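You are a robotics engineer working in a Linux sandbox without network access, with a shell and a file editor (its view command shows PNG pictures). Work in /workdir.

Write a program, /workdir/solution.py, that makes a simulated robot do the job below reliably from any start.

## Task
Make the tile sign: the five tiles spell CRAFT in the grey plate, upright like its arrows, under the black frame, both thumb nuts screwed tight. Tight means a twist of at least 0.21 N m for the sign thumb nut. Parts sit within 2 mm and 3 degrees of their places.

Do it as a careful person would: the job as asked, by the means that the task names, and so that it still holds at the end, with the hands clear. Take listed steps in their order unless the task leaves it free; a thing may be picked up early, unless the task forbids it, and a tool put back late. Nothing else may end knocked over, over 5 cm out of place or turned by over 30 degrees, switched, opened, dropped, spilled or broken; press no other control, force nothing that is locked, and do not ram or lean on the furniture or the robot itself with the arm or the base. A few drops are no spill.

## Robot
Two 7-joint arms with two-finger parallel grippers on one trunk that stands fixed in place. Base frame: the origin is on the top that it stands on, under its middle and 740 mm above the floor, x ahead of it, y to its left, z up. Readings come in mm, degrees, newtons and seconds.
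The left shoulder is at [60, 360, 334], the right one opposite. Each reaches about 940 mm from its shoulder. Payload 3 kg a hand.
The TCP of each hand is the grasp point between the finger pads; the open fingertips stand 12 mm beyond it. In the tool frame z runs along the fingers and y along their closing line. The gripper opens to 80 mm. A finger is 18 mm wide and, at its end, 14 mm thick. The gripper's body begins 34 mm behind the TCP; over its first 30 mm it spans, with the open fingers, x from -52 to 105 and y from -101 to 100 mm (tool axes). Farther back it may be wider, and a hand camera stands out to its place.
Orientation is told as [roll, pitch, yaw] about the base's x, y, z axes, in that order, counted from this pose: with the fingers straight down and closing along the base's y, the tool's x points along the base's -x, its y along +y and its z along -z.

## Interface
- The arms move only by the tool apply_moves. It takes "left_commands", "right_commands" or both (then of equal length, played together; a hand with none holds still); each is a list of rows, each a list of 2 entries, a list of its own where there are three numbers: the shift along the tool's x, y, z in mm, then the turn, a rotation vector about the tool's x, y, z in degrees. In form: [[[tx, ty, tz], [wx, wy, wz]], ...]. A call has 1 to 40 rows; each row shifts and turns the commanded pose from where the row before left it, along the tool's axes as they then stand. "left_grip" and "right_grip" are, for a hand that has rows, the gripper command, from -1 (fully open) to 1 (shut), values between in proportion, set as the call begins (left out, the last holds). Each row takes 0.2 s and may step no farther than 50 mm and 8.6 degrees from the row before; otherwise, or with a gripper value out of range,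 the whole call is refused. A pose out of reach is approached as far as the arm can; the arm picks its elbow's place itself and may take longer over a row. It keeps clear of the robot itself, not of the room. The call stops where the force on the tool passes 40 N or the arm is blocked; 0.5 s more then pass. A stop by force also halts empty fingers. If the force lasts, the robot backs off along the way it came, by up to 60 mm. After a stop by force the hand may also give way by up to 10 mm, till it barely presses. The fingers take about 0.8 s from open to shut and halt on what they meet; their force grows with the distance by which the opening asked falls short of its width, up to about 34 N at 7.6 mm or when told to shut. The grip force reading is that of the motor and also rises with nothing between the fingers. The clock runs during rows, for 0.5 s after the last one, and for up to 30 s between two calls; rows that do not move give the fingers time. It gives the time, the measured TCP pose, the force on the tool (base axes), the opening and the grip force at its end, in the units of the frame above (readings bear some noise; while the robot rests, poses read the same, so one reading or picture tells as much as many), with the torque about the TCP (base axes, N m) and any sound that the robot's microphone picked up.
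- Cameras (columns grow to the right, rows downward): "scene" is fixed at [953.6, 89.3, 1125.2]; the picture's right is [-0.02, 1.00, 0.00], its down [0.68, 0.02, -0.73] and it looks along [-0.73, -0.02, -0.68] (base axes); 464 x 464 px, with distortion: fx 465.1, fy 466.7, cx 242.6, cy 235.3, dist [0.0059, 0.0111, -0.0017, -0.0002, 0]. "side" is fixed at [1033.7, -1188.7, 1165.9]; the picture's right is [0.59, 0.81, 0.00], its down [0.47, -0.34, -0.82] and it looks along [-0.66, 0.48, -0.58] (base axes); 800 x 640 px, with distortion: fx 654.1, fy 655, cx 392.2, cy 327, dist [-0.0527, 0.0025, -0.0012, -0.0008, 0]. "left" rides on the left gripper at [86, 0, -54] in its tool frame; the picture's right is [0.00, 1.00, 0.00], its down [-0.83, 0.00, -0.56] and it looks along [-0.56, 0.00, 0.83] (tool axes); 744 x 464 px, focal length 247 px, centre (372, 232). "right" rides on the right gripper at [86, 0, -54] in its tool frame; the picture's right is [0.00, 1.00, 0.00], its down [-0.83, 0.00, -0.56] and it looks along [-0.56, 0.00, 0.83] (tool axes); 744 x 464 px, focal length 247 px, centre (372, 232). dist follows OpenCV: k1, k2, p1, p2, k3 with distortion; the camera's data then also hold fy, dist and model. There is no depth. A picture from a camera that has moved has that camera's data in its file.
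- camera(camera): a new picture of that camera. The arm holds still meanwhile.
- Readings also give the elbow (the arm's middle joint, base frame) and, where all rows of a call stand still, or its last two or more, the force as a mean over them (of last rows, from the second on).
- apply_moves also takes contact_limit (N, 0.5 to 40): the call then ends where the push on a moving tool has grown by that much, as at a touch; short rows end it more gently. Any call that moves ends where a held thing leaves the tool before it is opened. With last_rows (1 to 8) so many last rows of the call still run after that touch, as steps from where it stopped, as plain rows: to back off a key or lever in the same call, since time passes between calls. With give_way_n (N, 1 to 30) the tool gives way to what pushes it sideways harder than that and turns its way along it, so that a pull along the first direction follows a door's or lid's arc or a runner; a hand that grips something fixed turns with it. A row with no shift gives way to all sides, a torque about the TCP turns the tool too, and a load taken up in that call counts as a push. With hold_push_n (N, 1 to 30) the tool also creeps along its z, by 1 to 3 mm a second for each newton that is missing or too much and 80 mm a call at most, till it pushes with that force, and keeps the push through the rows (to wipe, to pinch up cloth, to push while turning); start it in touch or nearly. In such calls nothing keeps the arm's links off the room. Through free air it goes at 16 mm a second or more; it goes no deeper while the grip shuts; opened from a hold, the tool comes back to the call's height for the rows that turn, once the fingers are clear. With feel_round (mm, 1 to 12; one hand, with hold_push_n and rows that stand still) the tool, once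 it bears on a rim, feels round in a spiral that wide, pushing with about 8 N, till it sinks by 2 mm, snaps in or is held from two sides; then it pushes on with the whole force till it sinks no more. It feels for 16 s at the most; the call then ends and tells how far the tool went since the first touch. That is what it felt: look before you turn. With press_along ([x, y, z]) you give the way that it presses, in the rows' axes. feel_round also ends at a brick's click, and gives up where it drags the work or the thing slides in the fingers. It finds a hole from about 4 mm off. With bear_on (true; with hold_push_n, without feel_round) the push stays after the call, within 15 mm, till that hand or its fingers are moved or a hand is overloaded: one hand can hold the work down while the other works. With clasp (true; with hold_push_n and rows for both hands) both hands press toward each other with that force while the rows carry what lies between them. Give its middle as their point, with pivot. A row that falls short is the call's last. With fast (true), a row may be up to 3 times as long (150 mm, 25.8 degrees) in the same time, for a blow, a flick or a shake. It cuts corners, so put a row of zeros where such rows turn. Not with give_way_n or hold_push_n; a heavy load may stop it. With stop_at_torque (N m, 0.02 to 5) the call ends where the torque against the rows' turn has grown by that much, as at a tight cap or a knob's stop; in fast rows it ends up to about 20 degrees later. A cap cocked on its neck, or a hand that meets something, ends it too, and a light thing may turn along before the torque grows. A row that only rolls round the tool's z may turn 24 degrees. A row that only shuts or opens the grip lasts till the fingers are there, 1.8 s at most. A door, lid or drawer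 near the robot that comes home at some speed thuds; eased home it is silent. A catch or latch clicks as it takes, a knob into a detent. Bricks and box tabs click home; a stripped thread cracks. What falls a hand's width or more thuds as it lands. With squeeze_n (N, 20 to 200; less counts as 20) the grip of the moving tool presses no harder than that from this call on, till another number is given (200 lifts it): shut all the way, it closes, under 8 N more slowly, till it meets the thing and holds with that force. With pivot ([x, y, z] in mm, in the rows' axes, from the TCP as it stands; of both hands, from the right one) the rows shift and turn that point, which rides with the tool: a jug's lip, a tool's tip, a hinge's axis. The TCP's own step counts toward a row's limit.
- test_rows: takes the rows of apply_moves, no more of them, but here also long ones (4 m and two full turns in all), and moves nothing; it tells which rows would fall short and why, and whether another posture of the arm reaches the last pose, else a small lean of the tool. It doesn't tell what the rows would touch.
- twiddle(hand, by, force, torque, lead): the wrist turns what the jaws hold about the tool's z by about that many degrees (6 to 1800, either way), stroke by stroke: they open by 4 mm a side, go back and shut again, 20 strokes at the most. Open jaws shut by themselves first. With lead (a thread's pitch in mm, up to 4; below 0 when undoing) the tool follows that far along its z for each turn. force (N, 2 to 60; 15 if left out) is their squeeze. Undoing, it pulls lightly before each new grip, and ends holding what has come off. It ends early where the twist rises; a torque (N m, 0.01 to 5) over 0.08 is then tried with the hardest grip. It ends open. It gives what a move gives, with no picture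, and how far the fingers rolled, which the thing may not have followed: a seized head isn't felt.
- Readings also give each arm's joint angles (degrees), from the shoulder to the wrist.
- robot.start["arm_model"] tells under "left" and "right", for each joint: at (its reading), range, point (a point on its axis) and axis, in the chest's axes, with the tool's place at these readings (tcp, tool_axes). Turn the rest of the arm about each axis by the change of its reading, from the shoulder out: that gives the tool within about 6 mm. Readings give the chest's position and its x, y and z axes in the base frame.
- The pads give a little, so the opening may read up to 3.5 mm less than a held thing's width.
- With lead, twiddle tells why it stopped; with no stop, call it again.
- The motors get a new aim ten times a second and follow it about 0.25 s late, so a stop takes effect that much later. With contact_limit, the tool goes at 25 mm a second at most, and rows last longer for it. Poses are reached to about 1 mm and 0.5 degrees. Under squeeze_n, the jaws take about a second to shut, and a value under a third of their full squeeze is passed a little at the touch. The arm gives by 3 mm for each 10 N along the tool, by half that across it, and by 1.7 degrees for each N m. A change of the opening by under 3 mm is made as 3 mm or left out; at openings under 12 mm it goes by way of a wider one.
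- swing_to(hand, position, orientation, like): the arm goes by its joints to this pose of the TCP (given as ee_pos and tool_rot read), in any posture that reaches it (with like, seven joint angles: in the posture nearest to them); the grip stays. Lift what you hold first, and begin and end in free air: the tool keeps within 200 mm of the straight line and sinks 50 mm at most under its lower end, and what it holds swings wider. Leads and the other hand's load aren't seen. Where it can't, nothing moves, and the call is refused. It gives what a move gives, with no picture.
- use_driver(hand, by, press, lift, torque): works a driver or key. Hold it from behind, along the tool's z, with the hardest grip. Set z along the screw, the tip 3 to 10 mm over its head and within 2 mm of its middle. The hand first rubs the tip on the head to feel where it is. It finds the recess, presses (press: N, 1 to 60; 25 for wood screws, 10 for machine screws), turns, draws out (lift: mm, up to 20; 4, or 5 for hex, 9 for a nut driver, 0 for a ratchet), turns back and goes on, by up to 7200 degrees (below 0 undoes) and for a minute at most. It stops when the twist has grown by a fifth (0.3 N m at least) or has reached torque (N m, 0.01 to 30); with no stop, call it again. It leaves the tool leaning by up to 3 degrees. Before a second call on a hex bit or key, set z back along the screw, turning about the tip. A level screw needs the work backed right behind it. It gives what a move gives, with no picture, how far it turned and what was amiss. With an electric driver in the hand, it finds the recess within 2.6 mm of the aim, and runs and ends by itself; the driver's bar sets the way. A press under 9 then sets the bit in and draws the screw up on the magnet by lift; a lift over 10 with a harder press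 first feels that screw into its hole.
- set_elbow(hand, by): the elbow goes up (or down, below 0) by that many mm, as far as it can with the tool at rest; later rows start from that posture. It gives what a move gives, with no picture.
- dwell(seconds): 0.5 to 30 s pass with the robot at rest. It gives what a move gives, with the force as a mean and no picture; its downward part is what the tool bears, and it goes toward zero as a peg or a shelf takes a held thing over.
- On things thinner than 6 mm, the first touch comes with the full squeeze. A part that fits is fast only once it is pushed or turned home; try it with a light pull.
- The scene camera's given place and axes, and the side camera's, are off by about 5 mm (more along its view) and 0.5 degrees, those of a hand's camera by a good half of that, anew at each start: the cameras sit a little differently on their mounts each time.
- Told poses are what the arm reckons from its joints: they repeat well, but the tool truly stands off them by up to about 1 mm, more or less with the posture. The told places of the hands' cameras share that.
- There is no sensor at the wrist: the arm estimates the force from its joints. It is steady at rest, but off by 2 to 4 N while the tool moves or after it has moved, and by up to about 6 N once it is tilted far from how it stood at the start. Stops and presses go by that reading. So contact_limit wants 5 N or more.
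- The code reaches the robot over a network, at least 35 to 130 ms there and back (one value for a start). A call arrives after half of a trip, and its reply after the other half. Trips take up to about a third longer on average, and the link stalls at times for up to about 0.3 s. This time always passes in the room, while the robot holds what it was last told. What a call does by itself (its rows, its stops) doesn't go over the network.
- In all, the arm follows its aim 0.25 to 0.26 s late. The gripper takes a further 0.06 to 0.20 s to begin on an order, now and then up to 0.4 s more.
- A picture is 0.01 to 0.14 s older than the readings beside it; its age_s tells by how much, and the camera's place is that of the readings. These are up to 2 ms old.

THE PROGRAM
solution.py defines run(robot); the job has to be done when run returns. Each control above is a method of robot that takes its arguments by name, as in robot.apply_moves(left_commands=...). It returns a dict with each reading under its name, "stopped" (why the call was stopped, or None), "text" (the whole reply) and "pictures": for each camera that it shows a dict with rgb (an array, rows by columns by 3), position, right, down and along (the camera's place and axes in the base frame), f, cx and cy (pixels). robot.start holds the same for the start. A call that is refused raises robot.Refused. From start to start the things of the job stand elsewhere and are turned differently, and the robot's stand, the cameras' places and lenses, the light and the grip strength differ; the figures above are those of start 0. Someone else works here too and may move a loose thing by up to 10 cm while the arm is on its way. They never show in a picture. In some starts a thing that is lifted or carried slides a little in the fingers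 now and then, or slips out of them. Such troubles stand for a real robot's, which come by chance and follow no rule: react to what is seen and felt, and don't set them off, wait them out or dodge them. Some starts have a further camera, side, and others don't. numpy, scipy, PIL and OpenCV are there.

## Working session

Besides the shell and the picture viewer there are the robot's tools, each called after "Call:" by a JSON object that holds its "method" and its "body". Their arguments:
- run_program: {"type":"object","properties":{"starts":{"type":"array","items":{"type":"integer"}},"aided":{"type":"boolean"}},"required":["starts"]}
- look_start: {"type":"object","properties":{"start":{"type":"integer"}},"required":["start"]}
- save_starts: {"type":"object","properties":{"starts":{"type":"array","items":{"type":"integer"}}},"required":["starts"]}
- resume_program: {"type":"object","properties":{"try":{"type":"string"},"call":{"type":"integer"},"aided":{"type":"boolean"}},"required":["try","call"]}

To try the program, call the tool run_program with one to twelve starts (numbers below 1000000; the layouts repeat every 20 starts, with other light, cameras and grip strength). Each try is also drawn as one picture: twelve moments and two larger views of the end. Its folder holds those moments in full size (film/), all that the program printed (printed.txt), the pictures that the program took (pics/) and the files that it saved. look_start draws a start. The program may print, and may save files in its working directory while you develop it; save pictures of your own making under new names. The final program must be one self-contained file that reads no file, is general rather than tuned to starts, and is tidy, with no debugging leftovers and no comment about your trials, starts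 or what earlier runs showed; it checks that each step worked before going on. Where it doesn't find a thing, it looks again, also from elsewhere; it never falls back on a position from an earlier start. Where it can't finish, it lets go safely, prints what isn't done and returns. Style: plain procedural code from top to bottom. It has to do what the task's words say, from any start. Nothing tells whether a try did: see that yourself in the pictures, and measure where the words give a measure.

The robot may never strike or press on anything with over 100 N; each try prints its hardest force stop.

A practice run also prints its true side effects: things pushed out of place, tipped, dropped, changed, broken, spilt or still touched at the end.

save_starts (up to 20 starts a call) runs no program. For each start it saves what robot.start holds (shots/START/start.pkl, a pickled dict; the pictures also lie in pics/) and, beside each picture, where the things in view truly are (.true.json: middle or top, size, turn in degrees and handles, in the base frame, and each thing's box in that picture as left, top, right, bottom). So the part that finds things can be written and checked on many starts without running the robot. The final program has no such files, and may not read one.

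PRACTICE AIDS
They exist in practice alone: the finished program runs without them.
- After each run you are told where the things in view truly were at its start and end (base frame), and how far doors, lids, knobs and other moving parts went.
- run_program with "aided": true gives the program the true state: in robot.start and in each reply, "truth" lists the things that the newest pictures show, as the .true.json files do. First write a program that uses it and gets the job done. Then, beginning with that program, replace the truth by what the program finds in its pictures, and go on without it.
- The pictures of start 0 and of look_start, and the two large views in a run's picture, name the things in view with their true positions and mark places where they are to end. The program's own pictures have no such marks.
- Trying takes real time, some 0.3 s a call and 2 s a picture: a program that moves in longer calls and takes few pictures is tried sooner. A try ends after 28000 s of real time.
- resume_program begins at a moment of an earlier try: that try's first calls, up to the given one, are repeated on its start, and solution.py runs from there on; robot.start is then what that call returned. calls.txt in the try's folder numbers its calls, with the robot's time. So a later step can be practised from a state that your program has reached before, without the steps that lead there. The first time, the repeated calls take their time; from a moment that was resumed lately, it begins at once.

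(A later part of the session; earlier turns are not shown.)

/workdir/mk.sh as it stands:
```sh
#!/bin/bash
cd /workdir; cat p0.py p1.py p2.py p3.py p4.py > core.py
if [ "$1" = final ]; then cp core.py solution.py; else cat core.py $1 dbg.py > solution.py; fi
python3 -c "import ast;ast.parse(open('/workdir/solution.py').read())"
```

```bash
cd /workdir && cat p4.py
```

```text
# ---------------------------------------------------------------- picking up

MEETING, NUT_SLANT = (480.0, 0.0, 220.0), 22.0


def width_of(name):
    return 2 * NUT_RADIUS if name in NUTS else RAIL_WIDTH if name == "frame" else 2 * TILE_HALF


def grasps(name, pose):
    """The ways to hold a thing: the tool's pose in the thing's frame, and whether it can be fitted held so.
    A nut, which would roll far if it fell from a swing, may be held at a slant that leaves the wrist more room."""
    if name == "frame":
        return [(pointing_down((0, rail, FINGERTIP - depth), yaw), True)
                for rail in (-RAIL_MIDDLE, RAIL_MIDDLE) for yaw in (0, 180) for depth in (10.0, 4.8)]
    slants = set()
    if name in HUES:
        depth, yaws = 8.5, [(yaw, yaw % 180 == 0) for yaw in range(0, 360, 90)]
    elif tilt_of(pose) < 12:
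        depth, yaws, slants = 9.0, [(yaw - yaw_of(pose), True) for yaw in range(0, 360, 30)], {NUT_SLANT}
    else:
        uphill = np.degrees(np.arctan2(pose[2, 1], pose[2, 0]))
        depth, yaws = 7.0, [(uphill + half + skew, skew == 0) for half in (0, 180) for skew in range(-40, 41, 8)]
    ways = []
    for yaw, square in yaws:
        grasp = pointing_down((0, 0, -depth), yaw)
        lean = lean_of(pose @ grasp)
        for bend in {np.clip(lean, -most / 3, most) - lean for most in (30, 18, 6)} | slants:
            bent = grasp @ pose_of(axes=turn("y", bend)) @ pose_of((0, 0, -FINGERTIP))
            ways.append((bent, square and (abs(bend) < 3 or bend in slants)))
    return ways


def crowding(job, name, tool):
    """How many mm the open hand at this pose lacks to be clear of the other things."""
    inner = width_of(name) / 2
    points = carry(tool, [(x, side * y, FINGERTIP) for x in (-9, 0, 9) for side in (-1, 1)
                          for y in np.linspace(inner + 1, inner + 20, 4)]
                   + [(x, y, -34) for x in np.linspace(-52, 105, 6) for y in np.linspace(-100, 100, 9)])
    lack = max(16 - points[24:, 2].min(), -0.5 - points[:24, 2].min(), 0)
    for neighbour, pose in job["where"].items():
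        if neighbour != name and neighbour not in job["held"].values():
            local, extent = carry(np.linalg.inv(pose), points), solid(neighbour).max(0)
            gap = (np.linalg.norm(local[:, :2], axis=1) - extent[0] if neighbour in NUTS
                   else (np.abs(local[:, :2]) - extent[:2]).max(1))
            lack = max(lack, np.minimum(3 - gap, 1 - local[:, 2]).max())
    return lack


def studs_free(job):
    return [end for end in (-1, 1) if end not in job["screwed"].values()]


def over_stud(job, hand, end, grasp):
    """The best tool pose for setting a nut on this stud, and its effort."""
    tools = [at_height(stud_tip(job, end) @ pose_of(axes=turn("z", spin - heading(grasp))) @ grasp, NUT_VIEW_HEIGHT)
             for spin in (60, 120, -60, -120)]
    return min(((effort(hand, tool) + 6 * cramped(hand, tool), tool) for tool in tools), key=lambda pair: pair[0])


def place_of(job, name, pose=None):
    """Where a tile or the frame belongs; the frame the way round that is nearer to pose."""
    plate = job["where"]["plate"]
    if name in HUES:
        return plate @ pocket(name)
    return plate @ pose_of((0, 0, TILE_THICK + FRAME_THICK), turn("z", 180 * (pose[:3, 0] @ plate[:3, 0] < 0)))


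def effort_to_fit(job, hand, name, pose, grasp):
    if name in NUTS:
        return min(over_stud(job, hand, end, grasp)[0] for end in studs_free(job))
    tool = place_of(job, name, pose) @ grasp
    cost = effort(hand, tool)
    if name == "frame" and np.isfinite(cost + effort(hand, pose @ grasp)):
        cost += 100 * (np.ptp([easiest_posture(hand, end)[1][6] for end in (tool, pose @ grasp)]) > 150)
    return cost


def choose_grasp(job, name):
    """The easiest hand and grasp that the robot can reach, and whether the thing can go straight to its place."""
    pose, options = job["where"][name], []
    for hand in HANDS:
        for grasp, fits in grasps(name, pose):
            tool = pose @ grasp
            onward = effort_to_fit(job, hand, name, pose, grasp) if fits else np.inf
            repeats = sum(2 + 6 * (angle_between(tool, old) < 20) for who, old in job["tried"]
                          if who == hand and apart(tool, old) < 25)
            cost = (effort(hand, tool) + min(onward, 14) + 4 * crowding(job, name, tool) + repeats
                    + 0.3 * (hand in job["parked"]) + 0.2 * (abs(lean_of(grasp)) + grasp[2, 3]) + 8 * abs(tool[2, 1])
                    + 6 * (name in NUTS and cramped(hand, tool)))
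            if np.isfinite(cost):
                options.append((cost + 1.5 * folded(easiest_posture(hand, tool)[1]), hand, grasp, onward < 14))
    for _, hand, grasp, direct in sorted(options, key=lambda option: option[0]):
        park(job, other(hand))
        if np.isfinite(effort(hand, near_view(pose @ grasp))) and some_posture_reaches(job, hand, pose @ grasp):
            return hand, grasp, direct
    return None


def near_view(tool):
    """From where the hand takes a close look at what it is to grasp."""
    return shifted(tool, -tool[:3, 2] * max(CARRY_HEIGHT - tool[2, 3], 30) / max(-tool[2, 2], 0.5))


def across(hand, pose):
    """From where the hand sees all of the plate or the frame."""
    return min((pointing_down((*pose[:2, 3], SWING_HEIGHT), yaw_of(pose) + spin) for spin in (90, -90)),
               key=lambda tool: effort(hand, tool))


def facing_views(hand, pose, tool):
    """This tool pose if its camera faces the top of a thing, then upright ones that do."""
    def facing(post):
        sight = carry(post, CAMERA) - pose[:3, 3]
        return sight @ pose[:3, 2] / np.linalg.norm(sight)

    if facing(tool) > 0.5:
        yield tool
    posts = [clear_above(hand, pointing_down(pose[:3, 3], yaw), np.zeros(7)) for yaw in range(0, 360, 45)]
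    yield from sorted(posts, key=lambda post: effort(hand, post) - 20 * facing(post))[:2]


def look_closely(job, hand, name):
    """Finds a thing again from where the hand is, or from nearby. Forgets its place if it is not found."""
    old = job["where"].pop(name)
    for post in viewpoints(hand, job["aim"][hand]):
        if post is job["aim"][hand] or travel(job, hand, post):
            view = look(job, hand)
            for radius in (25, 140):
                pose = spot(job, name, view, old[:3, 3], radius)
                if pose is not None:
                    job["where"][name] = pose
                    return pose
    return None


def matching(job, name, pose, old):
    """The same pose of a symmetric thing, turned to be like the old one."""
    period = 2 if name in NUTS else 180 if name == "frame" else 90 if job["flipped"][name] else 360
    return min((pose @ pose_of(axes=turn("z", spin)) for spin in range(0, 360, period)),
               key=lambda new: angle_between(new, old))


def holding(job, hand):
    name = job["held"][hand]
    return name is not None and abs(opening(job, hand) - width_of(name)) < 4.5


def let_go(job, hand):
    """Notes where the held thing is or has fallen, opens the fingers a little and draws the hand back."""
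    pose = held_pose(job, hand)
    job["where"][job["held"][hand]] = pose if holding(job, hand) else at_height(levelled(pose), 18)
    job["held"][hand] = None
    set_fingers(job, hand, opening(job, hand) + 12)
    follow(job, hand, [near_view(job["aim"][hand])], 20.0)


def pick_up(job, name):
    """One attempt to grasp a thing. Returns the hand and whether it can go straight to its place, or None."""
    choice = choose_grasp(job, name)
    if choice is None:
        del job["where"][name]
        return None
    hand, grasp, direct = choice
    old = job["where"][name]
    job["tried"].append((hand, old @ grasp))
    set_fingers(job, hand, width_of(name) + 13)
    posts = [across(hand, old)] if name == "frame" else facing_views(hand, old, near_view(old @ grasp))
    pose = look_closely(job, hand, name) if any(travel(job, hand, post) for post in posts) else None
    if pose is None:
        job["where"].pop(name, None)
        return None
    pose = matching(job, name, pose, old)
    tool = pose @ grasp
    if apart(pose, old) > 14 or angle_between(pose, old) > 9:
        job["tried"].pop()
        return None
    if not travel(job, hand, near_view(tool)) or not within_reach(job, hand, [tool]):
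        return None
    stopped = follow(job, hand, [tool @ pose_of((0, 0, -14))], 15.0)
    stopped = stopped or follow(job, hand, [tool], 4.0, contact_limit=7)
    if stopped and np.linalg.norm(tool_pose(job, hand)[:3, 3] - tool[:3, 3]) > 0.45 * (FINGERTIP - grasp[2, 3]):
        follow(job, hand, [near_view(tool)], 20.0)
        return None
    set_fingers(job, hand, 0)
    middle = carry(np.linalg.inv(tool_pose(job, hand)), pose[:3, 3])
    middle[1] = np.linalg.inv(grasp)[1, 3]
    job["held"][hand], job["grasp"][hand] = name, np.linalg.inv(pose_of(middle, grasp[:3, :3].T))
    if not holding(job, hand):
        let_go(job, hand)
        return None
    return hand, direct


def held_pose(job, hand):
    return tool_pose(job, hand) @ np.linalg.inv(job["grasp"][hand])


def see_in_hand(job, hand, view):
    """Measures how a tile or nut lies in the fingers, between which it can only slide and tip."""
    name, expected, axes = job["held"][hand], held_pose(job, hand), view["tool"][:3, :3]
    edges = edges_of(job, name)

    def fitted(guess, tip):
        return fit(edges, guess, [view], (4, 1, 3, 0.2, tip, 0.2), (6, 4, 2, 1.5, 1.5), axes=axes)

    pose, _, share, count = fitted(expected, 5)
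    least = 12 if name in NUTS else 22
    if share < 0.85 or count < least:
        turns = [axes @ turn("y", pitch) @ axes.T @ expected[:3, :3] for pitch in range(-45, 46, 6)]
        fits = [fitted(guess, 5) for slid in (0, 6)
                for guess in sightings(view, edges, turns, expected[:3, 3] + slid * axes[:, 2], 30, 1.0, 3)]
        pose, _, share, count = max(fits + [(pose, None, share, count)], key=lambda result: result[2])
    if share < 0.7 or count < least:
        return False
    if name in NUTS and angle_between(pose, expected) < 5:
        pose = fitted(pose_of(pose[:3, 3], expected[:3, :3]), 0.2)[0]
    job["grasp"][hand] = np.linalg.inv(pose) @ view["tool"]
    return True


def turn_over(job, hand):
    """Holds a flipped tile or nut out to the other hand, which takes it from the far side, with its fingers
    crosswise. Returns the hand that has it then."""
    name, taker, wide = job["held"][hand], other(hand), width_of(job["held"][hand]) + 24
    middle, offer = pointing_down(MEETING, 0), pose_of(MEETING, turn("XZ", SIDE[hand] * np.array([90, 135])))
    if abs(lean_of(job["grasp"][hand])) > 5 or not swing(job, hand, middle):
        return hand
    far_face = carry(np.linalg.inv(job["grasp"][hand]), (0, 0, -TILE_THICK))
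    take = offer @ pose_of(far_face + (0, 0, FINGERTIP - 8.5), DOWN @ turn("z", 90 * SIDE[hand]))
    set_fingers(job, taker, wide)
    if swing(job, hand, offer) and holding(job, hand) and swing(job, taker, take @ pose_of((0, 0, -60))):
        if follow(job, taker, [take], 5.0, contact_limit=12) is None:
            set_fingers(job, taker, 0)
        if abs(opening(job, taker) - width_of(name)) < 4.5:
            hand, taker = taker, hand
            job["held"][hand], job["held"][taker] = name, None
            job["grasp"][hand] = pointing_down((0, 0, FINGERTIP - 8.5), 0)
            job["flipped"][name] = False
        set_fingers(job, taker, wide)
        follow(job, taker, [job["aim"][taker] @ pose_of((0, 0, -70))], 15.0)
    park(job, taker)
    swing(job, hand, middle)
    return hand


# ---------------------------------------------------------------- putting down

def free_spot(job, hand, room):
    """A place on the bare table that both arms reach and that has this much room round it."""
    steps = np.arange(-TABLE_RADIUS, TABLE_RADIUS + 1, TABLE_CELL)
    points = TABLE_MIDDLE + np.stack(np.broadcast_arrays(steps[None], steps[:, None], 0.0), -1)
    bare = (job["bare"] > 0).astype(np.uint8)
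    for name, pose in job["where"].items():
        if name not in job["held"].values():
            cells = (carry(pose, solid(name))[:, :2] - points[0, 0, :2]) / TABLE_CELL
            cv2.fillConvexPoly(bare, cv2.convexHull(np.round(cells).astype(np.int32)), 0)
    clearance = cv2.distanceTransform(cv2.medianBlur(bare, 3), cv2.DIST_L2, 5) * TABLE_CELL
    reach = [np.linalg.norm(points[..., :2] - SHOULDER[side][:2], axis=2) for side in HANDS]
    cost = (20 * np.maximum(room - clearance, 0) + 0.3 * np.linalg.norm(points - job["aim"][hand][:3, 3], axis=2)
            + sum(10 * np.maximum(350 - far, 0) + 2 * np.maximum(far - 700, 0) for far in reach))
    return points.reshape(-1, 3)[np.argmin(cost)]


def set_down(job, hand):
    """Lays what the hand holds on a free part of the table, or else back where it came from."""
    name, grasp = job["held"][hand], job["grasp"][hand]
    height = FRAME_THICK if name == "frame" else TILE_THICK if name in HUES or job["flipped"][name] else NUT_HEIGHT
    position = free_spot(job, hand, 70) + (0, 0, height)
    lean = np.clip(lean_of(grasp), -8, 25)
    tools = []
    for spin in range(0, 360, 30):
        axes = turn("z", heading(job["aim"][hand]) + spin) @ DOWN @ turn("y", lean)
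        tools.append(pose_of(position - axes @ np.linalg.inv(grasp)[:3, 3], axes))
    tools.sort(key=lambda tool: effort(hand, tool) + angle_between(tool, job["aim"][hand]) / 100)
    for tool in ([] if name == "frame" else tools[:3]) + [job["where"][name] @ grasp]:
        if not holding(job, hand) or travel(job, hand, lifted(tool)):
            break
    if holding(job, hand) and apart(job["aim"][hand], tool) < 3:
        follow(job, hand, [shifted(tool, (0, 0, 16))], 15.0)
    for _ in range(3):
        before = tool_pose(job, hand)[2, 3]
        if not holding(job, hand) or sink(job, hand, tool[2, 3] - 3) < 5 or before - tool_pose(job, hand)[2, 3] < 1.5:
            break
    let_go(job, hand)


def see_plate(job, view):
    """Updates the plate's pose from a view, and tells whether it was seen. Its pockets look alike from nearby,
    so a plate that has been moved is only sought from high up."""
    old = job["where"]["plate"]
    pose, share = refine(job, "plate", old, [view])
    if share < (0.55 if apart(pose, old) < 2 else 0.75):
        pose = spot(job, "plate", view, old[:3, 3], 150) if view["tool"][2, 3] > SWING_HEIGHT else None
    if pose is not None:
        job["where"]["plate"] = levelled(pose)
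    return pose is not None


def seated(job, name, pose):
    place, play = place_of(job, name, pose), 3.0 if name == "frame" else 1.8
    return apart(pose, place) < play and angle_between(pose, place) < 2.8 and abs(pose[2, 3] - place[2, 3]) < 2.2


def sight_load(job, hand, tool):
    """Carries a tile or nut to this pose and looks at it and at the plate. Tells whether it is held well enough."""
    name, load_seen, plate_seen = job["held"][hand], False, False
< truncated lines 310-331 >
..., letter) @ job["grasp"][hand]
        if apart(goal, planned) > 10:
            continue
        line_up(job, hand, shifted(goal, (0, 0, 12)))
        sink(job, hand, max(goal[2, 3] - 0.5, PLATE_TOP + FINGERTIP + 1), 7)
        if tool_pose(job, hand)[2, 3] < goal[2, 3] + 4 and holding(job, hand):
            let_go(job, hand)
            return True
    return False


def check_tile(job, hand, letter):
    """Tells whether the tile lies in its pocket."""
    for post in viewpoints(hand, job["aim"][hand]):
        if post is job["aim"][hand] or travel(job, hand, post):
            view = look(job, hand)
            pose = spot(job, letter, view, job["where"][letter][:3, 3], 20)
            if pose is not None:
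                job["where"][letter] = pose
                if see_plate(job, hiding(view, carry(pose, solid(letter)))):
                    return seated(job, letter, pose)
    return False


def watch_plate(job, hand, holder):
    """Posts an open hand beyond the plate's end, clear of the holder's place, and has it look along the plate."""
    plate = job["where"]["plate"]
    beyond = plate[:3, 0] * np.sign(plate[1, 0]) * SIDE[hand]
    distance = 215 if holder[:3, 0] @ beyond < 0 else 265
    yaw = np.degrees(np.arctan2(-beyond[1], -beyond[0]))
    set_fingers(job, hand, 80)
    for height in (90, 135, 180):
        posts = [pointing_down(plate[:3, 3] + distance * beyond + side * plate[:3, 1] + (0, 0, height), yaw)
                 for side in (0, -30, 30, -60, 60, -90, 90)]
        posts = sorted(posts, key=lambda post: effort(hand, post) + apart(post, posts[0]) / 20)
        if any(travel(job, hand, post) for post in posts[:3]) and see_plate(
                job, hiding(look(job, hand), carry(held_pose(job, other(hand)), solid("frame")))):
            return True
    return False


def see_frame_in_hand(job, hand):
    """Has the other hand measure how the frame lies in this one's fingers."""
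    tool = tool_pose(job, hand)
    view = hiding(look(job, other(hand)), carry(tool, [(x, y, z) for x, y in rectangle(30, 104) for z in (-32, -120)]))
    view = hiding(view, carry(tool, [(x, y, z) for x, y in rectangle(12, 32) for z in (13, -34)]))
    expected, edges = held_pose(job, hand), frame_edges_end_on()
    fits = [fit(edges, expected @ pose_of((slide, 0, -drop), turn("y", tip)), [view], (2, 1, 0.3, 0.1, 1, 0.5),
                (4, 2.5, 1.5, 1.5), axes=expected[:3, :3])
            for slide in (0, -3, 3) for drop in (0, 3, 6) for tip in (0, -1.5, 1.5, -3, 3)]
    pose, _, share, count = max(fits, key=lambda result: result[2] - 0.02 * angle_between(result[0], expected)
                                - 0.015 * np.linalg.norm(result[0][:3, 3] - expected[:3, 3]))
    if share < 0.5 or count < 12:
        return False
    job["grasp"][hand] = np.linalg.inv(pose) @ tool
    return True


def beside_plate(job, hand):
    """Where the hand can hold the frame level without hiding the plate."""
    plate, frame = job["where"]["plate"], levelled(held_pose(job, hand))
    tool = at_height(frame @ job["grasp"][hand], CARRY_HEIGHT)
    offset = (frame[:3, 3] - plate[:3, 3]) @ plate[:3, 1]
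    return tool if abs(offset) > 110 else min((shifted(tool, (to - offset) * plate[:3, 1]) for to in (-135, 135)),
                                              key=lambda pose: effort(hand, pose))


def lay_frame(job, hand):
    """Threads the held frame on both studs while the other hand watches. Tells whether it came so far."""
    aside, clear = beside_plate(job, hand), STUD_TOP - PLATE_TOP - TILE_THICK

    def goal():
        return place_of(job, "frame", held_pose(job, hand)) @ job["grasp"][hand]

    for along in (0, 0, 1.0, -1.0, 0, 1.8, -1.8):
        if not travel(job, hand, aside) or not holding(job, hand):
            return False
        if not watch_plate(job, other(hand), goal()):
            return False
        if not travel(job, hand, at_height(goal(), CARRY_HEIGHT)) or not holding(job, hand):
            return False
        for height, leeway in ((7, 0.5), (2.5, 0.13)):
            if not see_frame_in_hand(job, hand):
                return False
            line_up(job, hand, shifted(goal(), along * job["where"]["plate"][:3, 0] + (0, 0, clear + height)), leeway)
        if sink(job, hand, goal()[2, 3] + clear - 6) > 2.5 or not see_frame_in_hand(job, hand):
            continue
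        if tilt_of(held_pose(job, hand)) > 0.9:
            continue
        if sink(job, hand, max(goal()[2, 3] - 0.3, PLATE_TOP + TILE_THICK + FINGERTIP + 0.5), 8) < 6:
            let_go(job, hand)
            return True
    return False


def check_frame(job, hand, name):
    """Tells whether the frame lies flat on the tiles with the word in the middle of its window."""
    park(job, other(hand))
    word = plate_models([*WORD, name])[0]
    for post in viewpoints(hand, across(hand, job["where"]["plate"])):
        if travel(job, hand, post):
            view = look(job, hand)
            pose = spot(job, name, view, job["where"][name][:3, 3], 25)
            plate, _, share, count = fit(word, job["where"]["plate"], [view], (6, 6, 0.3, 0, 0, 3), (7, 4, 2, 1.5, 1.5))
            if pose is not None:
                job["where"][name] = pose
                if share > 0.55 and count > 24:
                    job["where"]["plate"] = plate
                    return seated(job, name, pose)
    return False


# ---------------------------------------------------------------- the nuts

PROBES = [(0, 0), (1.2, 0), (-1.2, 0), (0.6, 1), (-0.6, -1), (-0.6, 1), (0.6, -1), (1.8, 1), (-1.8, -1), (-1.8, 1),
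          (1.8, -1), (0, 2), (0, -2)]
NUT_SEATED = PLATE_TOP + TILE_THICK + FRAME_THICK + NUT_HEIGHT
NUT_VIEW_HEIGHT, NUT_OPENING, STROKE, LEAD = 78.0, 41.0, 240.0, 1.0
TIGHT, SQUEEZE = 0.21, 26.0


def stud_tip(job, end):
    return job["where"]["plate"] @ pose_of((end * STUD_AT, 0, STUD_TOP - PLATE_TOP))


def set_nut(job, hand):
    """Carries the held nut over a free stud, feels it onto the stud and lets go. Tells whether it came so far."""
    end = min(studs_free(job), key=lambda end: over_stud(job, hand, end, job["grasp"][hand])[0])
    for _ in range(4):
        planned = over_stud(job, hand, end, job["grasp"][hand])[1]
        if not sight_load(job, hand, planned):
            return False
        goal = pose_of(stud_tip(job, end)[:3, 3] + (0, 0, NUT_HEIGHT), levelled(held_pose(job, hand))[:3, :3])
        goal = goal @ job["grasp"][hand]
        if apart(goal, planned) > 10:
            continue
        for x, y in PROBES:
            line_up(job, hand, shifted(goal, turn("z", heading(goal)) @ (-x, y, 3.5)))
            short = sink(job, hand, goal[2, 3] - 9, 9)
            if not holding(job, hand):
                return False
            if short < 5.5:
                let_go(job, hand)
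                return True
    return False


def mid_stroke(hand, nut):
    """The tool over a nut where it can turn far both ways: with the arm's last joint in the middle of its range,
    or, close to the other arm's foot, with the narrow back of the hand toward that."""
    position = (*nut[:2, 3], NUT_VIEW_HEIGHT)
    if from_shoulder(other(hand), nut) < 230:
        return pointing_down(position, bearing(other(hand), nut) + 180)
    return pointing_down(position, bearing(hand, nut) + SIDE[hand] * (JOINT_LOW[6] + JOINT_HIGH[6]) / 2)


def turning_hand(job, name):
    """The hand that has the most room to turn this nut."""
    nut = job["where"][name]
    return min(HANDS, key=lambda hand: effort(hand, mid_stroke(hand, nut)) + 0.3 * (hand in job["parked"])
               + max(430 - from_shoulder(hand, nut), 0) / 20)


def roll(job, hand, width, by, step=24.0, descent=0.0, **options):
    """Sets the fingers, then turns the tool about its own axis, clockwise above 0, as far as the arm can.
    Returns why it was stopped, or None."""
    count = int(abs(by) / step) + 1
    rows = [STILL, [[0.0, 0.0, descent], [0.0, 0.0, 0.0]]] + [[[0.0, 0.0, 0.0], [0.0, 0.0, by / count]]] * count
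    orders = {hand + "_commands": rows, hand + "_grip": 1 - width / 40}
    stopped = act(job, "apply_moves", **orders, **options)["stopped"]
    tool, goal = tool_pose(job, hand), job["aim"][hand] @ pose_of((0, 0, descent), turn("z", by))
    job["aim"][hand] = tool if stopped or angle_between(tool, goal) > 4 else goal
    return stopped


def roll_to(job, hand, middle, angle):
    """Turns the open hand to this angle, clockwise from the middle of its stroke."""
    return roll(job, hand, NUT_OPENING, angle - spin_to(job["aim"][hand], middle))


def above_nut(job, hand, name):
    return apart(job["aim"][hand], job["where"][name]) < 12 and abs(job["aim"][hand][2, 3] - NUT_VIEW_HEIGHT) < 5


def see_on_stud(job, hand, name):
    """Places a nut on a stud by looking at it from two sides. Tells whether it is there."""
    nut, views = levelled(job["where"][name]), []
    middle = mid_stroke(hand, nut)
    park(job, other(hand))
    if not above_nut(job, hand, name) and not travel(job, hand, middle):
        return False
    for angle in (75, -75):
        roll_to(job, hand, middle, angle)
        views.append(look(job, hand))
    starts = [guess for rise in (0, 3, 6) for view in views
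              for guess in sightings(view, nut_edges(), [np.eye(3)], (*nut[:2, 3], NUT_SEATED + rise), 20, 0.7, 1)]
    fits = [fit(nut_edges(), start, views, (4, 4, 4, 0, 0, 0), (7, 4, 2, 1.5, 1.5)) for start in [nut] + starts]
    share, pose = max(((share * (-2.5 < pose[2, 3] - NUT_SEATED < 9), pose) for pose, _, share, _ in fits),
                      key=lambda pair: pair[0])
    if share > 0.5:
        job["where"][name] = pose
        any(see_plate(job, hiding(view, carry(pose, solid(name)))) for view in views)
    return share > 0.5


def check_nut(job, _, name):
    """Tells whether the nut is on a stud, and notes on which."""
    hand = turning_hand(job, name)
    end = min(studs_free(job), key=lambda end: apart(job["where"][name], stud_tip(job, end)))
    if see_on_stud(job, hand, name) and apart(job["where"][name], stud_tip(job, end)) < 6:
        job["screwed"][name] = end
    else:
        look_closely(job, hand, name)
    return name in job["screwed"]


def twist_borne(job, hand):
    """Turns the nut a little further and lets go. Returns the twist that the tool sheds as it does."""
    roll(job, hand, 0, 7.5, 4.0)
    loaded = job["now"][hand + "_moment"][2]
    set_fingers(job, hand, NUT_OPENING)
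    return loaded - job["now"][hand + "_moment"][2]


def screw_down(job, hand, middle):
    """Runs the nut between the fingers down, stroke by stroke, in a grip that slips before the plate would turn
    along. Squeezes harder only if it slips too soon. Tells whether the nut bears the twist asked for."""
    lowest, squeeze = NUT_SEATED + 2, SQUEEZE
    to_go = (job["aim"][hand][2, 3] - lowest) / LEAD * 360 + STROKE
    while to_go > -5 * STROKE:
        descent = float(np.clip(job["aim"][hand][2, 3] - lowest, 0, LEAD * STROKE / 360))
        stopped = roll_to(job, hand, middle, -STROKE / 2)
        begun = spin_to(job["aim"][hand], middle)
        stopped = stopped or roll(job, hand, 0, STROKE / 2 - begun, descent=descent, squeeze_n=squeeze)
        turned = spin_to(job["aim"][hand], middle) - begun
        if stopped or turned < 30 or abs(opening(job, hand) - 2 * NUT_RADIUS) > 4.5:
            return False
        to_go -= turned
        if to_go > 0 or roll_to(job, hand, middle, 0):
            continue
        most = 0.0
        for _ in range(7):
            most = max(most, twist_borne(job, hand))
            if most > 1.15 * TIGHT:
                return True
        squeeze += 3 * (most > TIGHT / 2)
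    return False


def tighten(job, name):
    """Screws down a nut that is on its stud. Tells whether it is tight and sits on the frame."""
    hand = turning_hand(job, name)
    seen = above_nut(job, hand, name)
    for _ in range(3):
        if not seen and not see_on_stud(job, hand, name):
            continue
        nut = job["where"][name]
        grip = at_height(mid_stroke(hand, nut), max(nut[2, 3], NUT_SEATED) + 2)
        roll_to(job, hand, grip, 0)
        line_up(job, hand, shifted(grip, (0, 0, 13)))
        tight = sink(job, hand, grip[2, 3]) < 2 and screw_down(job, hand, grip)
        set_fingers(job, hand, NUT_OPENING, squeeze_n=200)
        follow(job, hand, [at_height(job["aim"][hand], NUT_VIEW_HEIGHT)], 20.0)
        seen = see_on_stud(job, hand, name)
        if tight and seen and job["where"][name][2, 3] < NUT_SEATED + 2:
            return True
    return False


# ---------------------------------------------------------------- the job

def bring(job, name, fit_in, check):
    """Brings a thing to its place, finding it anew whenever it has been moved or has slipped."""
    job["tried"].clear()
    for _ in range(20):
        if name not in job["where"] and not survey(job, [name]):
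            return False
        picked = pick_up(job, name)
        if picked is None:
            continue
        hand, direct = picked
        if job["flipped"][name]:
            hand, direct = turn_over(job, hand), False
        if direct and fit_in(job, hand):
            if check(job, hand, name):
                return True
        else:
            set_down(job, hand)
            look_closely(job, hand, name)
    return False


def begin(robot):
    job = {"robot": robot, "now": robot.start, "where": {}, "done": [], "screwed": {}, "tried": [], "parked": set(),
           "flipped": dict.fromkeys(PARTS, False), "surveys": itertools.count(),
           "held": dict.fromkeys(HANDS), "grasp": {}, "mount": {hand: np.zeros(6) for hand in HANDS},
           "bare": np.zeros((int(2 * TABLE_RADIUS / TABLE_CELL) + 1,) * 2, int)}
    job["aim"] = {hand: tool_pose(job, hand) for hand in HANDS}
    return job


def get_ready(job):
    """Finds the parts and calibrates both hand cameras on the plate."""
    survey(job, ["plate", *PARTS])
    for hand in HANDS:
        if not any(("plate" in job["where"] and not again or survey(job, ["plate"])) and calibrate(job, hand)
                   for again in range(3)):
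            return False
    return True


def assemble(job):
    for name in (*WORD, "frame"):
        fit_in, check = (lay_tile, check_tile) if name in HUES else (lay_frame, check_frame)
        if not bring(job, name, fit_in, check):
            return
        job["done"].append(name)
    for name in NUTS:
        if bring(job, name, set_nut, check_nut) and tighten(job, name):
            job["done"].append(name)


def run(robot):
    job = begin(robot)
    try:
        if get_ready(job):
            assemble(job)
    except robot.Refused as refusal:
        print("A call was refused:", refusal)
    for hand in HANDS:
        if holding(job, hand):
            set_down(job, hand)
    for hand in HANDS:
        park(job, hand)
    left = [name for name in PARTS if name not in job["done"]]
    print("Not done: " + ", ".join(left) if left else "The sign is made.")
```

```bash
cd /workdir && ./mk.sh final && awk 'length>120' solution.py | wc -l && cp solution.py bak/core_055.py && python3 -m pyflakes solution.py 2>&1 | head; grep -n "open(\|pickle\|truth\|np.load\|np.save\|imwrite" solution.py | head; wc solution.py
```

```text
0
python3.13: No module named pyflakes
 1501  9415 72422 solution.py
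```

Call:
{"method": "run_program", "body": {"starts": [600,602,604,608,609,610,612,613,614,615,616,617], "aided": false}}

```text
start 600: the program ran to its end; ended at 635 s after 433 calls; force stops 0; side effects: none; picture: runs/055_start600/film.png
truly, at the start (base frame, mm): sign plate middle [345.0, 45.0, 19.0], turned 90.0 degrees; purple letter tile middle [207.0, -268.0, 20.0], turned 105.0 degrees; green letter tile middle [229.0, -355.0, 20.0], turned -165.0 degrees; yellow letter tile middle [294.0, -245.0, 20.0], turned 105.0 degrees; red letter tile middle [229.0, 299.0, 20.0], turned -6.0 degrees; blue letter tile middle [238.0, 388.0, 20.0], turned 84.0 degrees; sign frame middle [196.0, 17.0, 23.0], turned 97.0 degrees; sign thumb nut middle [351.0, -348.0, 16.0], turned 149.0 degrees; sign thumb nut middle [312.0, 401.0, 16.0], turned 23.0 degrees; right tile board middle [278.0, 339.0, 8.0], turned 84.0 degrees
truly, at the end (base frame, mm): sign plate middle [346.0, 45.0, 19.0], turned 90.0 degrees; purple letter tile middle [346.0, 161.0, 16.0], turned 90.0 degrees; green letter tile middle [346.0, 45.0, 16.0], turned 90.0 degrees; yellow letter tile middle [346.0, -13.0, 16.0], turned 90.0 degrees; red letter tile middle [345.0, -71.0, 16.0], turned 90.0 degrees; blue letter tile middle [346.0, 103.0, 16.0], turned 90.0 degrees; sign frame middle [346.0, 44.0, 24.0], turned 90.0 degrees; sign thumb nut middle [345.0, -115.0, 34.0], turned 119.0 degrees; sign thumb nut middle [347.0, 205.0, 34.0], turned -138.0 degrees; first print browser page middle [237.0, 742.0, 553.0], turned to -44.0 degrees (shut -55.0, open 55.0)
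truly, parts that move: first print browser page turns from -55 (shut) to 55 (open) degrees: -44 at the start, -44 to -44 on the way, -44 at the end
The sign is made.

start 602: the program ran to its end; ended at 554 s after 357 calls; force stops 0; side effects: none; picture: runs/055_start602/film.png
truly, at the start (base frame, mm): sign plate middle [262.0, 41.0, 19.0], turned -93.0 degrees; purple letter tile middle [397.0, 302.0, 20.0], turned -93.0 degrees; green letter tile middle [401.0, 392.0, 20.0], turned -3.0 degrees; yellow letter tile middle [307.0, 306.0, 20.0], turned -93.0 degrees; red letter tile middle [359.0, -266.0, 20.0], turned 177.0 degrees; blue letter tile middle [355.0, -355.0, 20.0], turned -93.0 degrees; sign frame middle [410.0, 59.0, 23.0], turned -82.0 degrees; sign thumb nut middle [304.0, 434.0, 16.0], turned 41.0 degrees; sign thumb nut middle [260.0, -273.0, 16.0], turned 164.0 degrees; left tile board middle [354.0, 349.0, 8.0], turned -93.0 degrees; frame rest board middle [410.0, 59.0, 10.0], turned -82.0 degrees; right tile board middle [312.0, -308.0, 8.0], turned -93.0 degrees
truly, at the end (base frame, mm): sign plate middle [262.0, 42.0, 19.0], turned -93.0 degrees; purple letter tile middle [254.0, -73.0, 16.0], turned -93.0 degrees; green letter tile middle [261.0, 43.0, 16.0], turned -93.0 degrees; yellow letter tile middle [265.0, 100.0, 16.0], turned -93.0 degrees; red letter tile middle [268.0, 158.0, 16.0], turned -93.0 degrees; blue letter tile middle [258.0, -15.0, 16.0], turned -93.0 degrees; sign frame middle [261.0, 43.0, 24.0], turned -93.0 degrees; sign thumb nut middle [271.0, 202.0, 34.0], turned -64.0 degrees; sign thumb nut middle [252.0, -117.0, 34.0], turned 131.0 degrees; first print browser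 page middle [363.0, -692.0, 553.0], turned to -44.0 degrees (shut -55.0, open 55.0); second print browser page middle [346.0, -757.0, 553.0], turned to -36.0 degrees (shut -55.0, open 55.0)
truly, parts that move: first print browser page turns from -55 (shut) to 55 (open) degrees: -44 at the start, -44 to -44 on the way, -44 at the end; second print browser page turns from -55 (shut) to 55 (open) degrees: -36 at the start, -36 to -36 on the way, -36 at the end
The sign is made.

start 604: the program ran to its end; ended at 564 s after 387 calls; force stops 0; side effects: none; picture: runs/055_start604/film.png
truly, at the start (base frame, mm): sign plate middle [252.0, 25.0, 19.0], turned -85.0 degrees; purple letter tile middle [381.0, 275.0, 20.0], turned -88.0 degrees; green letter tile middle [377.0, 365.0, 20.0], turned 2.0 degrees; yellow letter tile middle [291.0, 271.0, 20.0], turned -88.0 degrees; red letter tile middle [341.0, -274.0, 20.0], turned 179.0 degrees; blue letter tile middle [340.0, -364.0, 20.0], turned -91.0 degrees; sign frame middle [388.0, 18.0, 23.0], turned -86.0 degrees; sign thumb nut middle [390.0, 464.0, 8.0], turned 172.0 degrees; sign thumb nut middle [276.0, -261.0, 16.0], turned 122.0 degrees; right tile board middle [295.0, -319.0, 8.0], turned -91.0 degrees; frame rest board middle [388.0, 18.0, 10.0], turned -86.0 degrees; left tile board middle [334.0, 318.0, 8.0], turned -88.0 degrees
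truly, at the end (base frame, mm): sign plate middle [252.0, 22.0, 19.0], turned -85.0 degrees; purple letter tile middle [262.0, -94.0, 16.0], turned -85.0 degrees; green letter tile middle [252.0, 22.0, 16.0], turned -85.0 degrees; yellow letter tile middle [247.0, 80.0, 16.0], turned -85.0 degrees; red letter tile middle [242.0, 138.0, 16.0], turned -85.0 degrees; blue letter tile middle [257.0, -36.0, 16.0], turned -85.0 degrees; sign frame middle [253.0, 23.0, 24.0], turned -85.0 degrees; sign thumb nut middle [266.0, -137.0, 34.0], turned -74.0 degrees; sign thumb nut middle [238.0, 182.0, 34.0], turned 57.0 degrees; first print browser page middle [363.0, -692.0, 553.0], turned to -44.0 degrees (shut -55.0, open 55.0); second print browser page middle [346.0, -757.0, 553.0], turned to -36.0 degrees (shut -55.0, open 55.0)
truly, parts that move: first print browser page turns from -55 (shut) to 55 (open) degrees: -44 at the start, -44 to -44 on the way, -44 at the end; second print browser page turns from -55 (shut) to 55 (open) degrees: -36 at the start, -36 to -36 on the way, -36 at the end
The sign is made.

start 608: the program ran to its end; ended at 631 s after 424 calls; force stops 0; side effects: none; picture: runs/055_start608/film.png
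truly, at the start (base frame, mm): sign plate middle [251.0, -74.0, 19.0], turned -96.0 degrees; purple letter tile middle [392.0, 194.0, 20.0], turned -81.0 degrees; green letter tile middle [378.0, 283.0, 20.0], turned 9.0 degrees; yellow letter tile middle [303.0, 180.0, 20.0], turned -81.0 degrees; red letter tile middle [365.0, -341.0, 20.0], turned 179.0 degrees; blue letter tile middle [363.0, -431.0, 20.0], turned -91.0 degrees; sign frame middle [408.0, -77.0, 23.0], turned -83.0 degrees; sign thumb nut middle [281.0, 295.0, 16.0], turned 49.0 degrees; sign thumb nut middle [291.0, -377.0, 16.0], turned 41.0 degrees; frame rest board middle [408.0, -77.0, 10.0], turned -83.0 degrees; right tile board middle [319.0, -385.0, 8.0], turned -91.0 degrees; left tile board middle [340.0, 231.0, 8.0], turned -81.0 degrees
truly, at the end (base frame, mm): sign plate middle [251.0, -76.0, 19.0], turned -96.0 degrees; purple letter tile middle [239.0, -191.0, 16.0], turned -96.0 degrees; green letter tile middle [251.0, -76.0, 16.0], turned -96.0 degrees; yellow letter tile middle [257.0, -18.0, 16.0], turned -96.0 degrees; red letter tile middle [263.0, 39.0, 16.0], turned -96.0 degrees; blue letter tile middle [244.0, -133.0, 16.0], turned -96.0 degrees; sign frame middle [250.0, -76.0, 24.0], turned -96.0 degrees; sign thumb nut middle [268.0, 83.0, 34.0], turned -55.0 degrees; sign thumb nut middle [234.0, -235.0, 34.0], turned -8.0 degrees; first print browser page middle [363.0, -792.0, 553.0], turned to -44.0 degrees (shut -55.0, open 55.0)
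truly, parts that move: first print browser page turns from -55 (shut) to 55 (open) degrees: -44 at the start, -44 to -44 on the way, -44 at the end
The sign is made.

start 609: the program ran to its end; ended at 604 s after 403 calls; force stops 0; side effects: none; picture: runs/055_start609/film.png
truly, at the start (base frame, mm): sign plate middle [399.0, 38.0, 19.0], turned 87.0 degrees; purple letter tile middle [271.0, -271.0, 20.0], turned 116.0 degrees; green letter tile middle [310.0, -352.0, 20.0], turned -154.0 degrees; yellow letter tile middle [352.0, -231.0, 20.0], turned 116.0 degrees; red letter tile middle [288.0, 308.0, 20.0], turned -10.0 degrees; blue letter tile middle [303.0, 397.0, 20.0], turned 80.0 degrees; sign frame middle [274.0, 44.0, 23.0], turned 89.0 degrees; sign thumb nut middle [369.0, -381.0, 12.0], turned -143.0 degrees; sign thumb nut middle [351.0, 325.0, 16.0], turned 61.0 degrees; right tile board middle [339.0, 345.0, 8.0], turned 80.0 degrees; left tile board middle [331.0, -291.0, 8.0], turned 116.0 degrees; frame rest board middle [274.0, 44.0, 10.0], turned 89.0 degrees
truly, at the end (base frame, mm): sign plate middle [400.0, 41.0, 19.0], turned 87.0 degrees; purple letter tile middle [405.0, 157.0, 16.0], turned 87.0 degrees; green letter tile middle [400.0, 41.0, 16.0], turned 87.0 degrees; yellow letter tile middle [398.0, -16.0, 16.0], turned 87.0 degrees; red letter tile middle [395.0, -75.0, 16.0], turned 87.0 degrees; blue letter tile middle [403.0, 99.0, 16.0], turned 87.0 degrees; sign frame middle [399.0, 42.0, 24.0], turned 87.0 degrees; sign thumb nut middle [393.0, -118.0, 34.0], turned -151.0 degrees; sign thumb nut middle [408.0, 201.0, 34.0], turned -98.0 degrees; first print browser page middle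 [287.0, 742.0, 553.0], turned to -44.0 degrees (shut -55.0, open 55.0); second print browser page middle [304.0, 807.0, 553.0], turned to -36.0 degrees (shut -55.0, open 55.0)
truly, parts that move: first print browser page turns from -55 (shut) to 55 (open) degrees: -44 at the start, -44 to -44 on the way, -44 at the end; second print browser page turns from -55 (shut) to 55 (open) degrees: -36 at the start, -36 to -36 on the way, -36 at the end
The sign is made.

start 610: the program ran to its end; ended at 576 s after 359 calls; force stops 0; side effects: none; picture: runs/055_start610/film.png
truly, at the start (base frame, mm): sign plate middle [404.0, 119.0, 19.0], turned 92.0 degrees; purple letter tile middle [242.0, -182.0, 20.0], turned 108.0 degrees; green letter tile middle [270.0, -267.0, 20.0], turned -162.0 degrees; yellow letter tile middle [328.0, -154.0, 20.0], turned 108.0 degrees; red letter tile middle [284.0, 428.0, 20.0], turned -9.0 degrees; blue letter tile middle [299.0, 517.0, 20.0], turned 81.0 degrees; sign frame middle [239.0, 126.0, 23.0], turned 95.0 degrees; sign thumb nut middle [381.0, -237.0, 16.0], turned -144.0 degrees; sign thumb nut middle [405.0, 391.0, 16.0], turned 45.0 degrees; right tile board middle [336.0, 466.0, 8.0], turned 81.0 degrees
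truly, at the end (base frame, mm): sign plate middle [404.0, 119.0, 19.0], turned 92.0 degrees; purple letter tile middle [399.0, 235.0, 16.0], turned 92.0 degrees; green letter tile middle [403.0, 119.0, 16.0], turned 92.0 degrees; yellow letter tile middle [406.0, 61.0, 16.0], turned 92.0 degrees; red letter tile middle [407.0, 3.0, 16.0], turned 92.0 degrees; blue letter tile middle [402.0, 177.0, 16.0], turned 92.0 degrees; sign frame middle [403.0, 119.0, 24.0], turned 92.0 degrees; sign thumb nut middle [409.0, -41.0, 34.0], turned 162.0 degrees; sign thumb nut middle [398.0, 279.0, 34.0], turned -75.0 degrees
The sign is made.

start 612: the program ran to its end; ended at 646 s after 434 calls; force stops 0; side effects: none; picture: runs/055_start612/film.png
truly, at the start (base frame, mm): sign plate middle [400.0, 124.0, 19.0], turned 86.0 degrees; purple letter tile middle [278.0, -145.0, 20.0], turned 82.0 degrees; green letter tile middle [265.0, -234.0, 20.0], turned 172.0 degrees; yellow letter tile middle [367.0, -158.0, 20.0], turned 82.0 degrees; red letter tile middle [285.0, 385.0, 20.0], turned 0.0 degrees; blue letter tile middle [285.0, 475.0, 20.0], turned 90.0 degrees; sign frame middle [244.0, 114.0, 23.0], turned 93.0 degrees; sign thumb nut middle [341.0, -274.0, 16.0], turned -147.0 degrees; sign thumb nut middle [373.0, 442.0, 16.0], turned 136.0 degrees; right tile board middle [330.0, 430.0, 8.0], turned 90.0 degrees; frame rest board middle [244.0, 114.0, 10.0], turned 93.0 degrees
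truly, at the end (base frame, mm): sign plate middle [399.0, 124.0, 19.0], turned 85.0 degrees; purple letter tile middle [409.0, 239.0, 16.0], turned 85.0 degrees; green letter tile middle [398.0, 124.0, 16.0], turned 85.0 degrees; yellow letter tile middle [393.0, 66.0, 16.0], turned 85.0 degrees; red letter tile middle [389.0, 9.0, 16.0], turned 85.0 degrees; blue letter tile middle [404.0, 182.0, 16.0], turned 85.0 degrees; sign frame middle [398.0, 124.0, 24.0], turned 85.0 degrees; sign thumb nut middle [384.0, -35.0, 34.0], turned 177.0 degrees; sign thumb nut middle [413.0, 284.0, 34.0], turned 1.0 degrees
The sign is made.

start 613: the program ran to its end; ended at 515 s after 352 calls; force stops 0; side effects: none; picture: runs/055_start613/film.png
truly, at the start (base frame, mm): sign plate middle [398.0, 113.0, 19.0], turned 90.0 degrees; purple letter tile middle [274.0, -146.0, 20.0], turned 97.0 degrees; green letter tile middle [285.0, -235.0, 20.0], turned -173.0 degrees; yellow letter tile middle [364.0, -135.0, 20.0], turned 97.0 degrees; red letter tile middle [315.0, 397.0, 20.0], turned 13.0 degrees; blue letter tile middle [294.0, 485.0, 20.0], turned 103.0 degrees; sign frame middle [218.0, 128.0, 23.0], turned 99.0 degrees; sign thumb nut middle [349.0, -259.0, 16.0], turned -150.0 degrees; sign thumb nut middle [364.0, 446.0, 16.0], turned 87.0 degrees; right tile board middle [348.0, 452.0, 8.0], turned 103.0 degrees; left tile board middle [324.0, -185.0, 8.0], turned 97.0 degrees; frame rest board middle [218.0, 128.0, 10.0], turned 99.0 degrees
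truly, at the end (base frame, mm): sign plate middle [396.0, 114.0, 19.0], turned 90.0 degrees; purple letter tile middle [396.0, 229.0, 16.0], turned 90.0 degrees; green letter tile middle [396.0, 114.0, 16.0], turned 90.0 degrees; yellow letter tile middle [396.0, 56.0, 16.0], turned 90.0 degrees; red letter tile middle [395.0, -2.0, 16.0], turned 90.0 degrees; blue letter tile middle [396.0, 172.0, 16.0], turned 90.0 degrees; sign frame middle [395.0, 113.0, 24.0], turned 90.0 degrees; sign thumb nut middle [396.0, -46.0, 34.0], turned 176.0 degrees; sign thumb nut middle [396.0, 274.0, 34.0], turned -71.0 degrees
The sign is made.

start 614: the program ran to its end; ended at 665 s after 448 calls; force stops 0; side effects: none; picture: runs/055_start614/film.png
truly, at the start (base frame, mm): sign plate middle [254.0, -85.0, 19.0], turned -97.0 degrees; purple letter tile middle [397.0, 236.0, 20.0], turned -66.0 degrees; green letter tile middle [360.0, 318.0, 20.0], turned 24.0 degrees; yellow letter tile middle [315.0, 199.0, 20.0], turned -66.0 degrees; red letter tile middle [353.0, -353.0, 20.0], turned -174.0 degrees; blue letter tile middle [363.0, -443.0, 20.0], turned -84.0 degrees; sign frame middle [433.0, -57.0, 23.0], turned -107.0 degrees; sign thumb nut middle [276.0, 304.0, 16.0], turned -112.0 degrees; sign thumb nut middle [278.0, -387.0, 16.0], turned -98.0 degrees; right tile board middle [313.0, -403.0, 8.0], turned -84.0 degrees; frame rest board middle [433.0, -57.0, 10.0], turned -107.0 degrees
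truly, at the end (base frame, mm): sign plate middle [254.0, -87.0, 19.0], turned -97.0 degrees; purple letter tile middle [241.0, -202.0, 16.0], turned -96.0 degrees; green letter tile middle [253.0, -86.0, 16.0], turned -97.0 degrees; yellow letter tile middle [260.0, -30.0, 16.0], turned -96.0 degrees; red letter tile middle [267.0, 28.0, 16.0], turned -96.0 degrees; blue letter tile middle [247.0, -144.0, 16.0], turned -96.0 degrees; sign frame middle [253.0, -88.0, 24.0], turned -97.0 degrees; sign thumb nut middle [272.0, 72.0, 34.0], turned 147.0 degrees; sign thumb nut middle [235.0, -246.0, 34.0], turned -152.0 degrees; first print browser page middle [363.0, -792.0, 553.0], turned to -44.0 degrees (shut -55.0, open 55.0)
truly, parts that move: first print browser page turns from -55 (shut) to 55 (open) degrees: -44 at the start, -44 to -44 on the way, -44 at the end
The sign is made.

start 615: the program ran to its end; ended at 537 s after 330 calls; force stops 0; side effects: none; picture: runs/055_start615/film.png
truly, at the start (base frame, mm): sign plate middle [240.0, -69.0, 19.0], turned 98.0 degrees; purple letter tile middle [397.0, 193.0, 20.0], turned -83.0 degrees; green letter tile middle [386.0, 283.0, 20.0], turned 7.0 degrees; yellow letter tile middle [308.0, 182.0, 20.0], turned -83.0 degrees; red letter tile middle [364.0, -325.0, 20.0], turned -176.0 degrees; blue letter tile middle [370.0, -415.0, 20.0], turned -86.0 degrees; sign frame middle [434.0, -67.0, 23.0], turned -79.0 degrees; sign thumb nut middle [282.0, 313.0, 16.0], turned 106.0 degrees; sign thumb nut middle [258.0, -342.0, 16.0], turned -170.0 degrees; right tile board middle [322.0, -373.0, 8.0], turned -86.0 degrees; frame rest board middle [434.0, -67.0, 10.0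], turned -79.0 degrees; left tile board middle [347.0, 233.0, 8.0], turned -83.0 degrees
truly, at the end (base frame, mm): sign plate middle [241.0, -70.0, 19.0], turned 98.0 degrees; purple letter tile middle [225.0, 46.0, 16.0], turned 98.0 degrees; green letter tile middle [240.0, -69.0, 16.0], turned 98.0 degrees; yellow letter tile middle [248.0, -127.0, 16.0], turned 97.0 degrees; red letter tile middle [256.0, -184.0, 16.0], turned 98.0 degrees; blue letter tile middle [233.0, -12.0, 16.0], turned 97.0 degrees; sign frame middle [240.0, -70.0, 24.0], turned -83.0 degrees; sign thumb nut middle [220.0, 89.0, 34.0], turned 14.0 degrees; sign thumb nut middle [262.0, -228.0, 34.0], turned -162.0 degrees; first print browser page middle [363.0, -792.0, 553.0], turned to -44.0 degrees (shut -55.0, open 55.0)
truly, parts that move: first print browser page turns from -55 (shut) to 55 (open) degrees: -44 at the start, -44 to -44 on the way, -44 at the end
The sign is made.

start 616: the program ran to its end; ended at 513 s after 325 calls; force stops 0; side effects: none; picture: runs/055_start616/film.png
truly, at the start (base frame, mm): sign plate middle [403.0, -8.0, 19.0], turned 96.0 degrees; purple letter tile middle [263.0, -295.0, 20.0], turned 98.0 degrees; green letter tile middle [276.0, -384.0, 20.0], turned -172.0 degrees; yellow letter tile middle [352.0, -282.0, 20.0], turned 98.0 degrees; red letter tile middle [285.0, 281.0, 20.0], turned -12.0 degrees; blue letter tile middle [303.0, 369.0, 20.0], turned 78.0 degrees; sign frame middle [232.0, -12.0, 23.0], turned 90.0 degrees; sign thumb nut middle [407.0, -395.0, 16.0], turned 150.0 degrees; sign thumb nut middle [364.0, 324.0, 16.0], turned 8.0 degrees; right tile board middle [338.0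, 316.0, 8.0], turned 78.0 degrees
truly, at the end (base frame, mm): sign plate middle [403.0, -8.0, 19.0], turned 96.0 degrees; purple letter tile middle [392.0, 107.0, 16.0], turned 96.0 degrees; green letter tile middle [403.0, -9.0, 16.0], turned 96.0 degrees; yellow letter tile middle [409.0, -66.0, 16.0], turned 96.0 degrees; red letter tile middle [414.0, -124.0, 16.0], turned 96.0 degrees; blue letter tile middle [398.0, 50.0, 16.0], turned 96.0 degrees; sign frame middle [403.0, -8.0, 24.0], turned 96.0 degrees; sign thumb nut middle [387.0, 151.0, 34.0], turned -111.0 degrees; sign thumb nut middle [418.0, -168.0, 34.0], turned 160.0 degrees; first print browser page middle [287.0, 692.0, 553.0], turned to -44.0 degrees (shut -55.0, open 55.0); second print browser page middle [304.0, 757.0, 553.0], turned to -36.0 degrees (shut -55.0, open 55.0)
truly, parts that move: first print browser page turns from -55 (shut) to 55 (open) degrees: -44 at the start, -44 to -44 on the way, -44 at the end; second print browser page turns from -55 (shut) to 55 (open) degrees: -36 at the start, -36 to -36 on the way, -36 at the end
The sign is made.

start 617: the program ran to its end; ended at 495 s after 340 calls; force stops 0; side effects: none; picture: runs/055_start617/film.png
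truly, at the start (base frame, mm): sign plate middle [386.0, 93.0, 19.0], turned 94.0 degrees; purple letter tile middle [274.0, -184.0, 20.0], turned 93.0 degrees; green letter tile middle [279.0, -274.0, 20.0], turned -177.0 degrees; yellow letter tile middle [364.0, -180.0, 20.0], turned 93.0 degrees; red letter tile middle [315.0, 352.0, 20.0], turned -8.0 degrees; blue letter tile middle [328.0, 441.0, 20.0], turned 82.0 degrees; sign frame middle [217.0, 77.0, 23.0], turned 75.0 degrees; sign thumb nut middle [404.0, -297.0, 16.0], turned -6.0 degrees; sign thumb nut middle [412.0, 313.0, 16.0], turned 93.0 degrees; right tile board middle [366.0, 391.0, 8.0], turned 82.0 degrees; left tile board middle [322.0, -227.0, 8.0], turned 93.0 degrees
truly, at the end (base frame, mm): sign plate middle [385.0, 91.0, 19.0], turned 94.0 degrees; purple letter tile middle [377.0, 207.0, 16.0], turned 94.0 degrees; green letter tile middle [385.0, 91.0, 16.0], turned 94.0 degrees; yellow letter tile middle [389.0, 34.0, 16.0], turned 94.0 degrees; red letter tile middle [393.0, -24.0, 16.0], turned 94.0 degrees; blue letter tile middle [381.0, 149.0, 16.0], turned 94.0 degrees; sign frame middle [385.0, 92.0, 24.0], turned 94.0 degrees; sign thumb nut middle [374.0, 251.0, 34.0], turned 73.0 degrees; sign thumb nut middle [395.0, -69.0, 34.0], turned -121.0 degrees; first print browser page middle [287.0, 792.0, 553.0], turned to -44.0 degrees (shut -55.0, open 55.0)
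truly, parts that move: first print browser page turns from -55 (shut) to 55 (open) degrees: -44 at the start, -44 to -44 on the way, -44 at the end
The sign is made.
```

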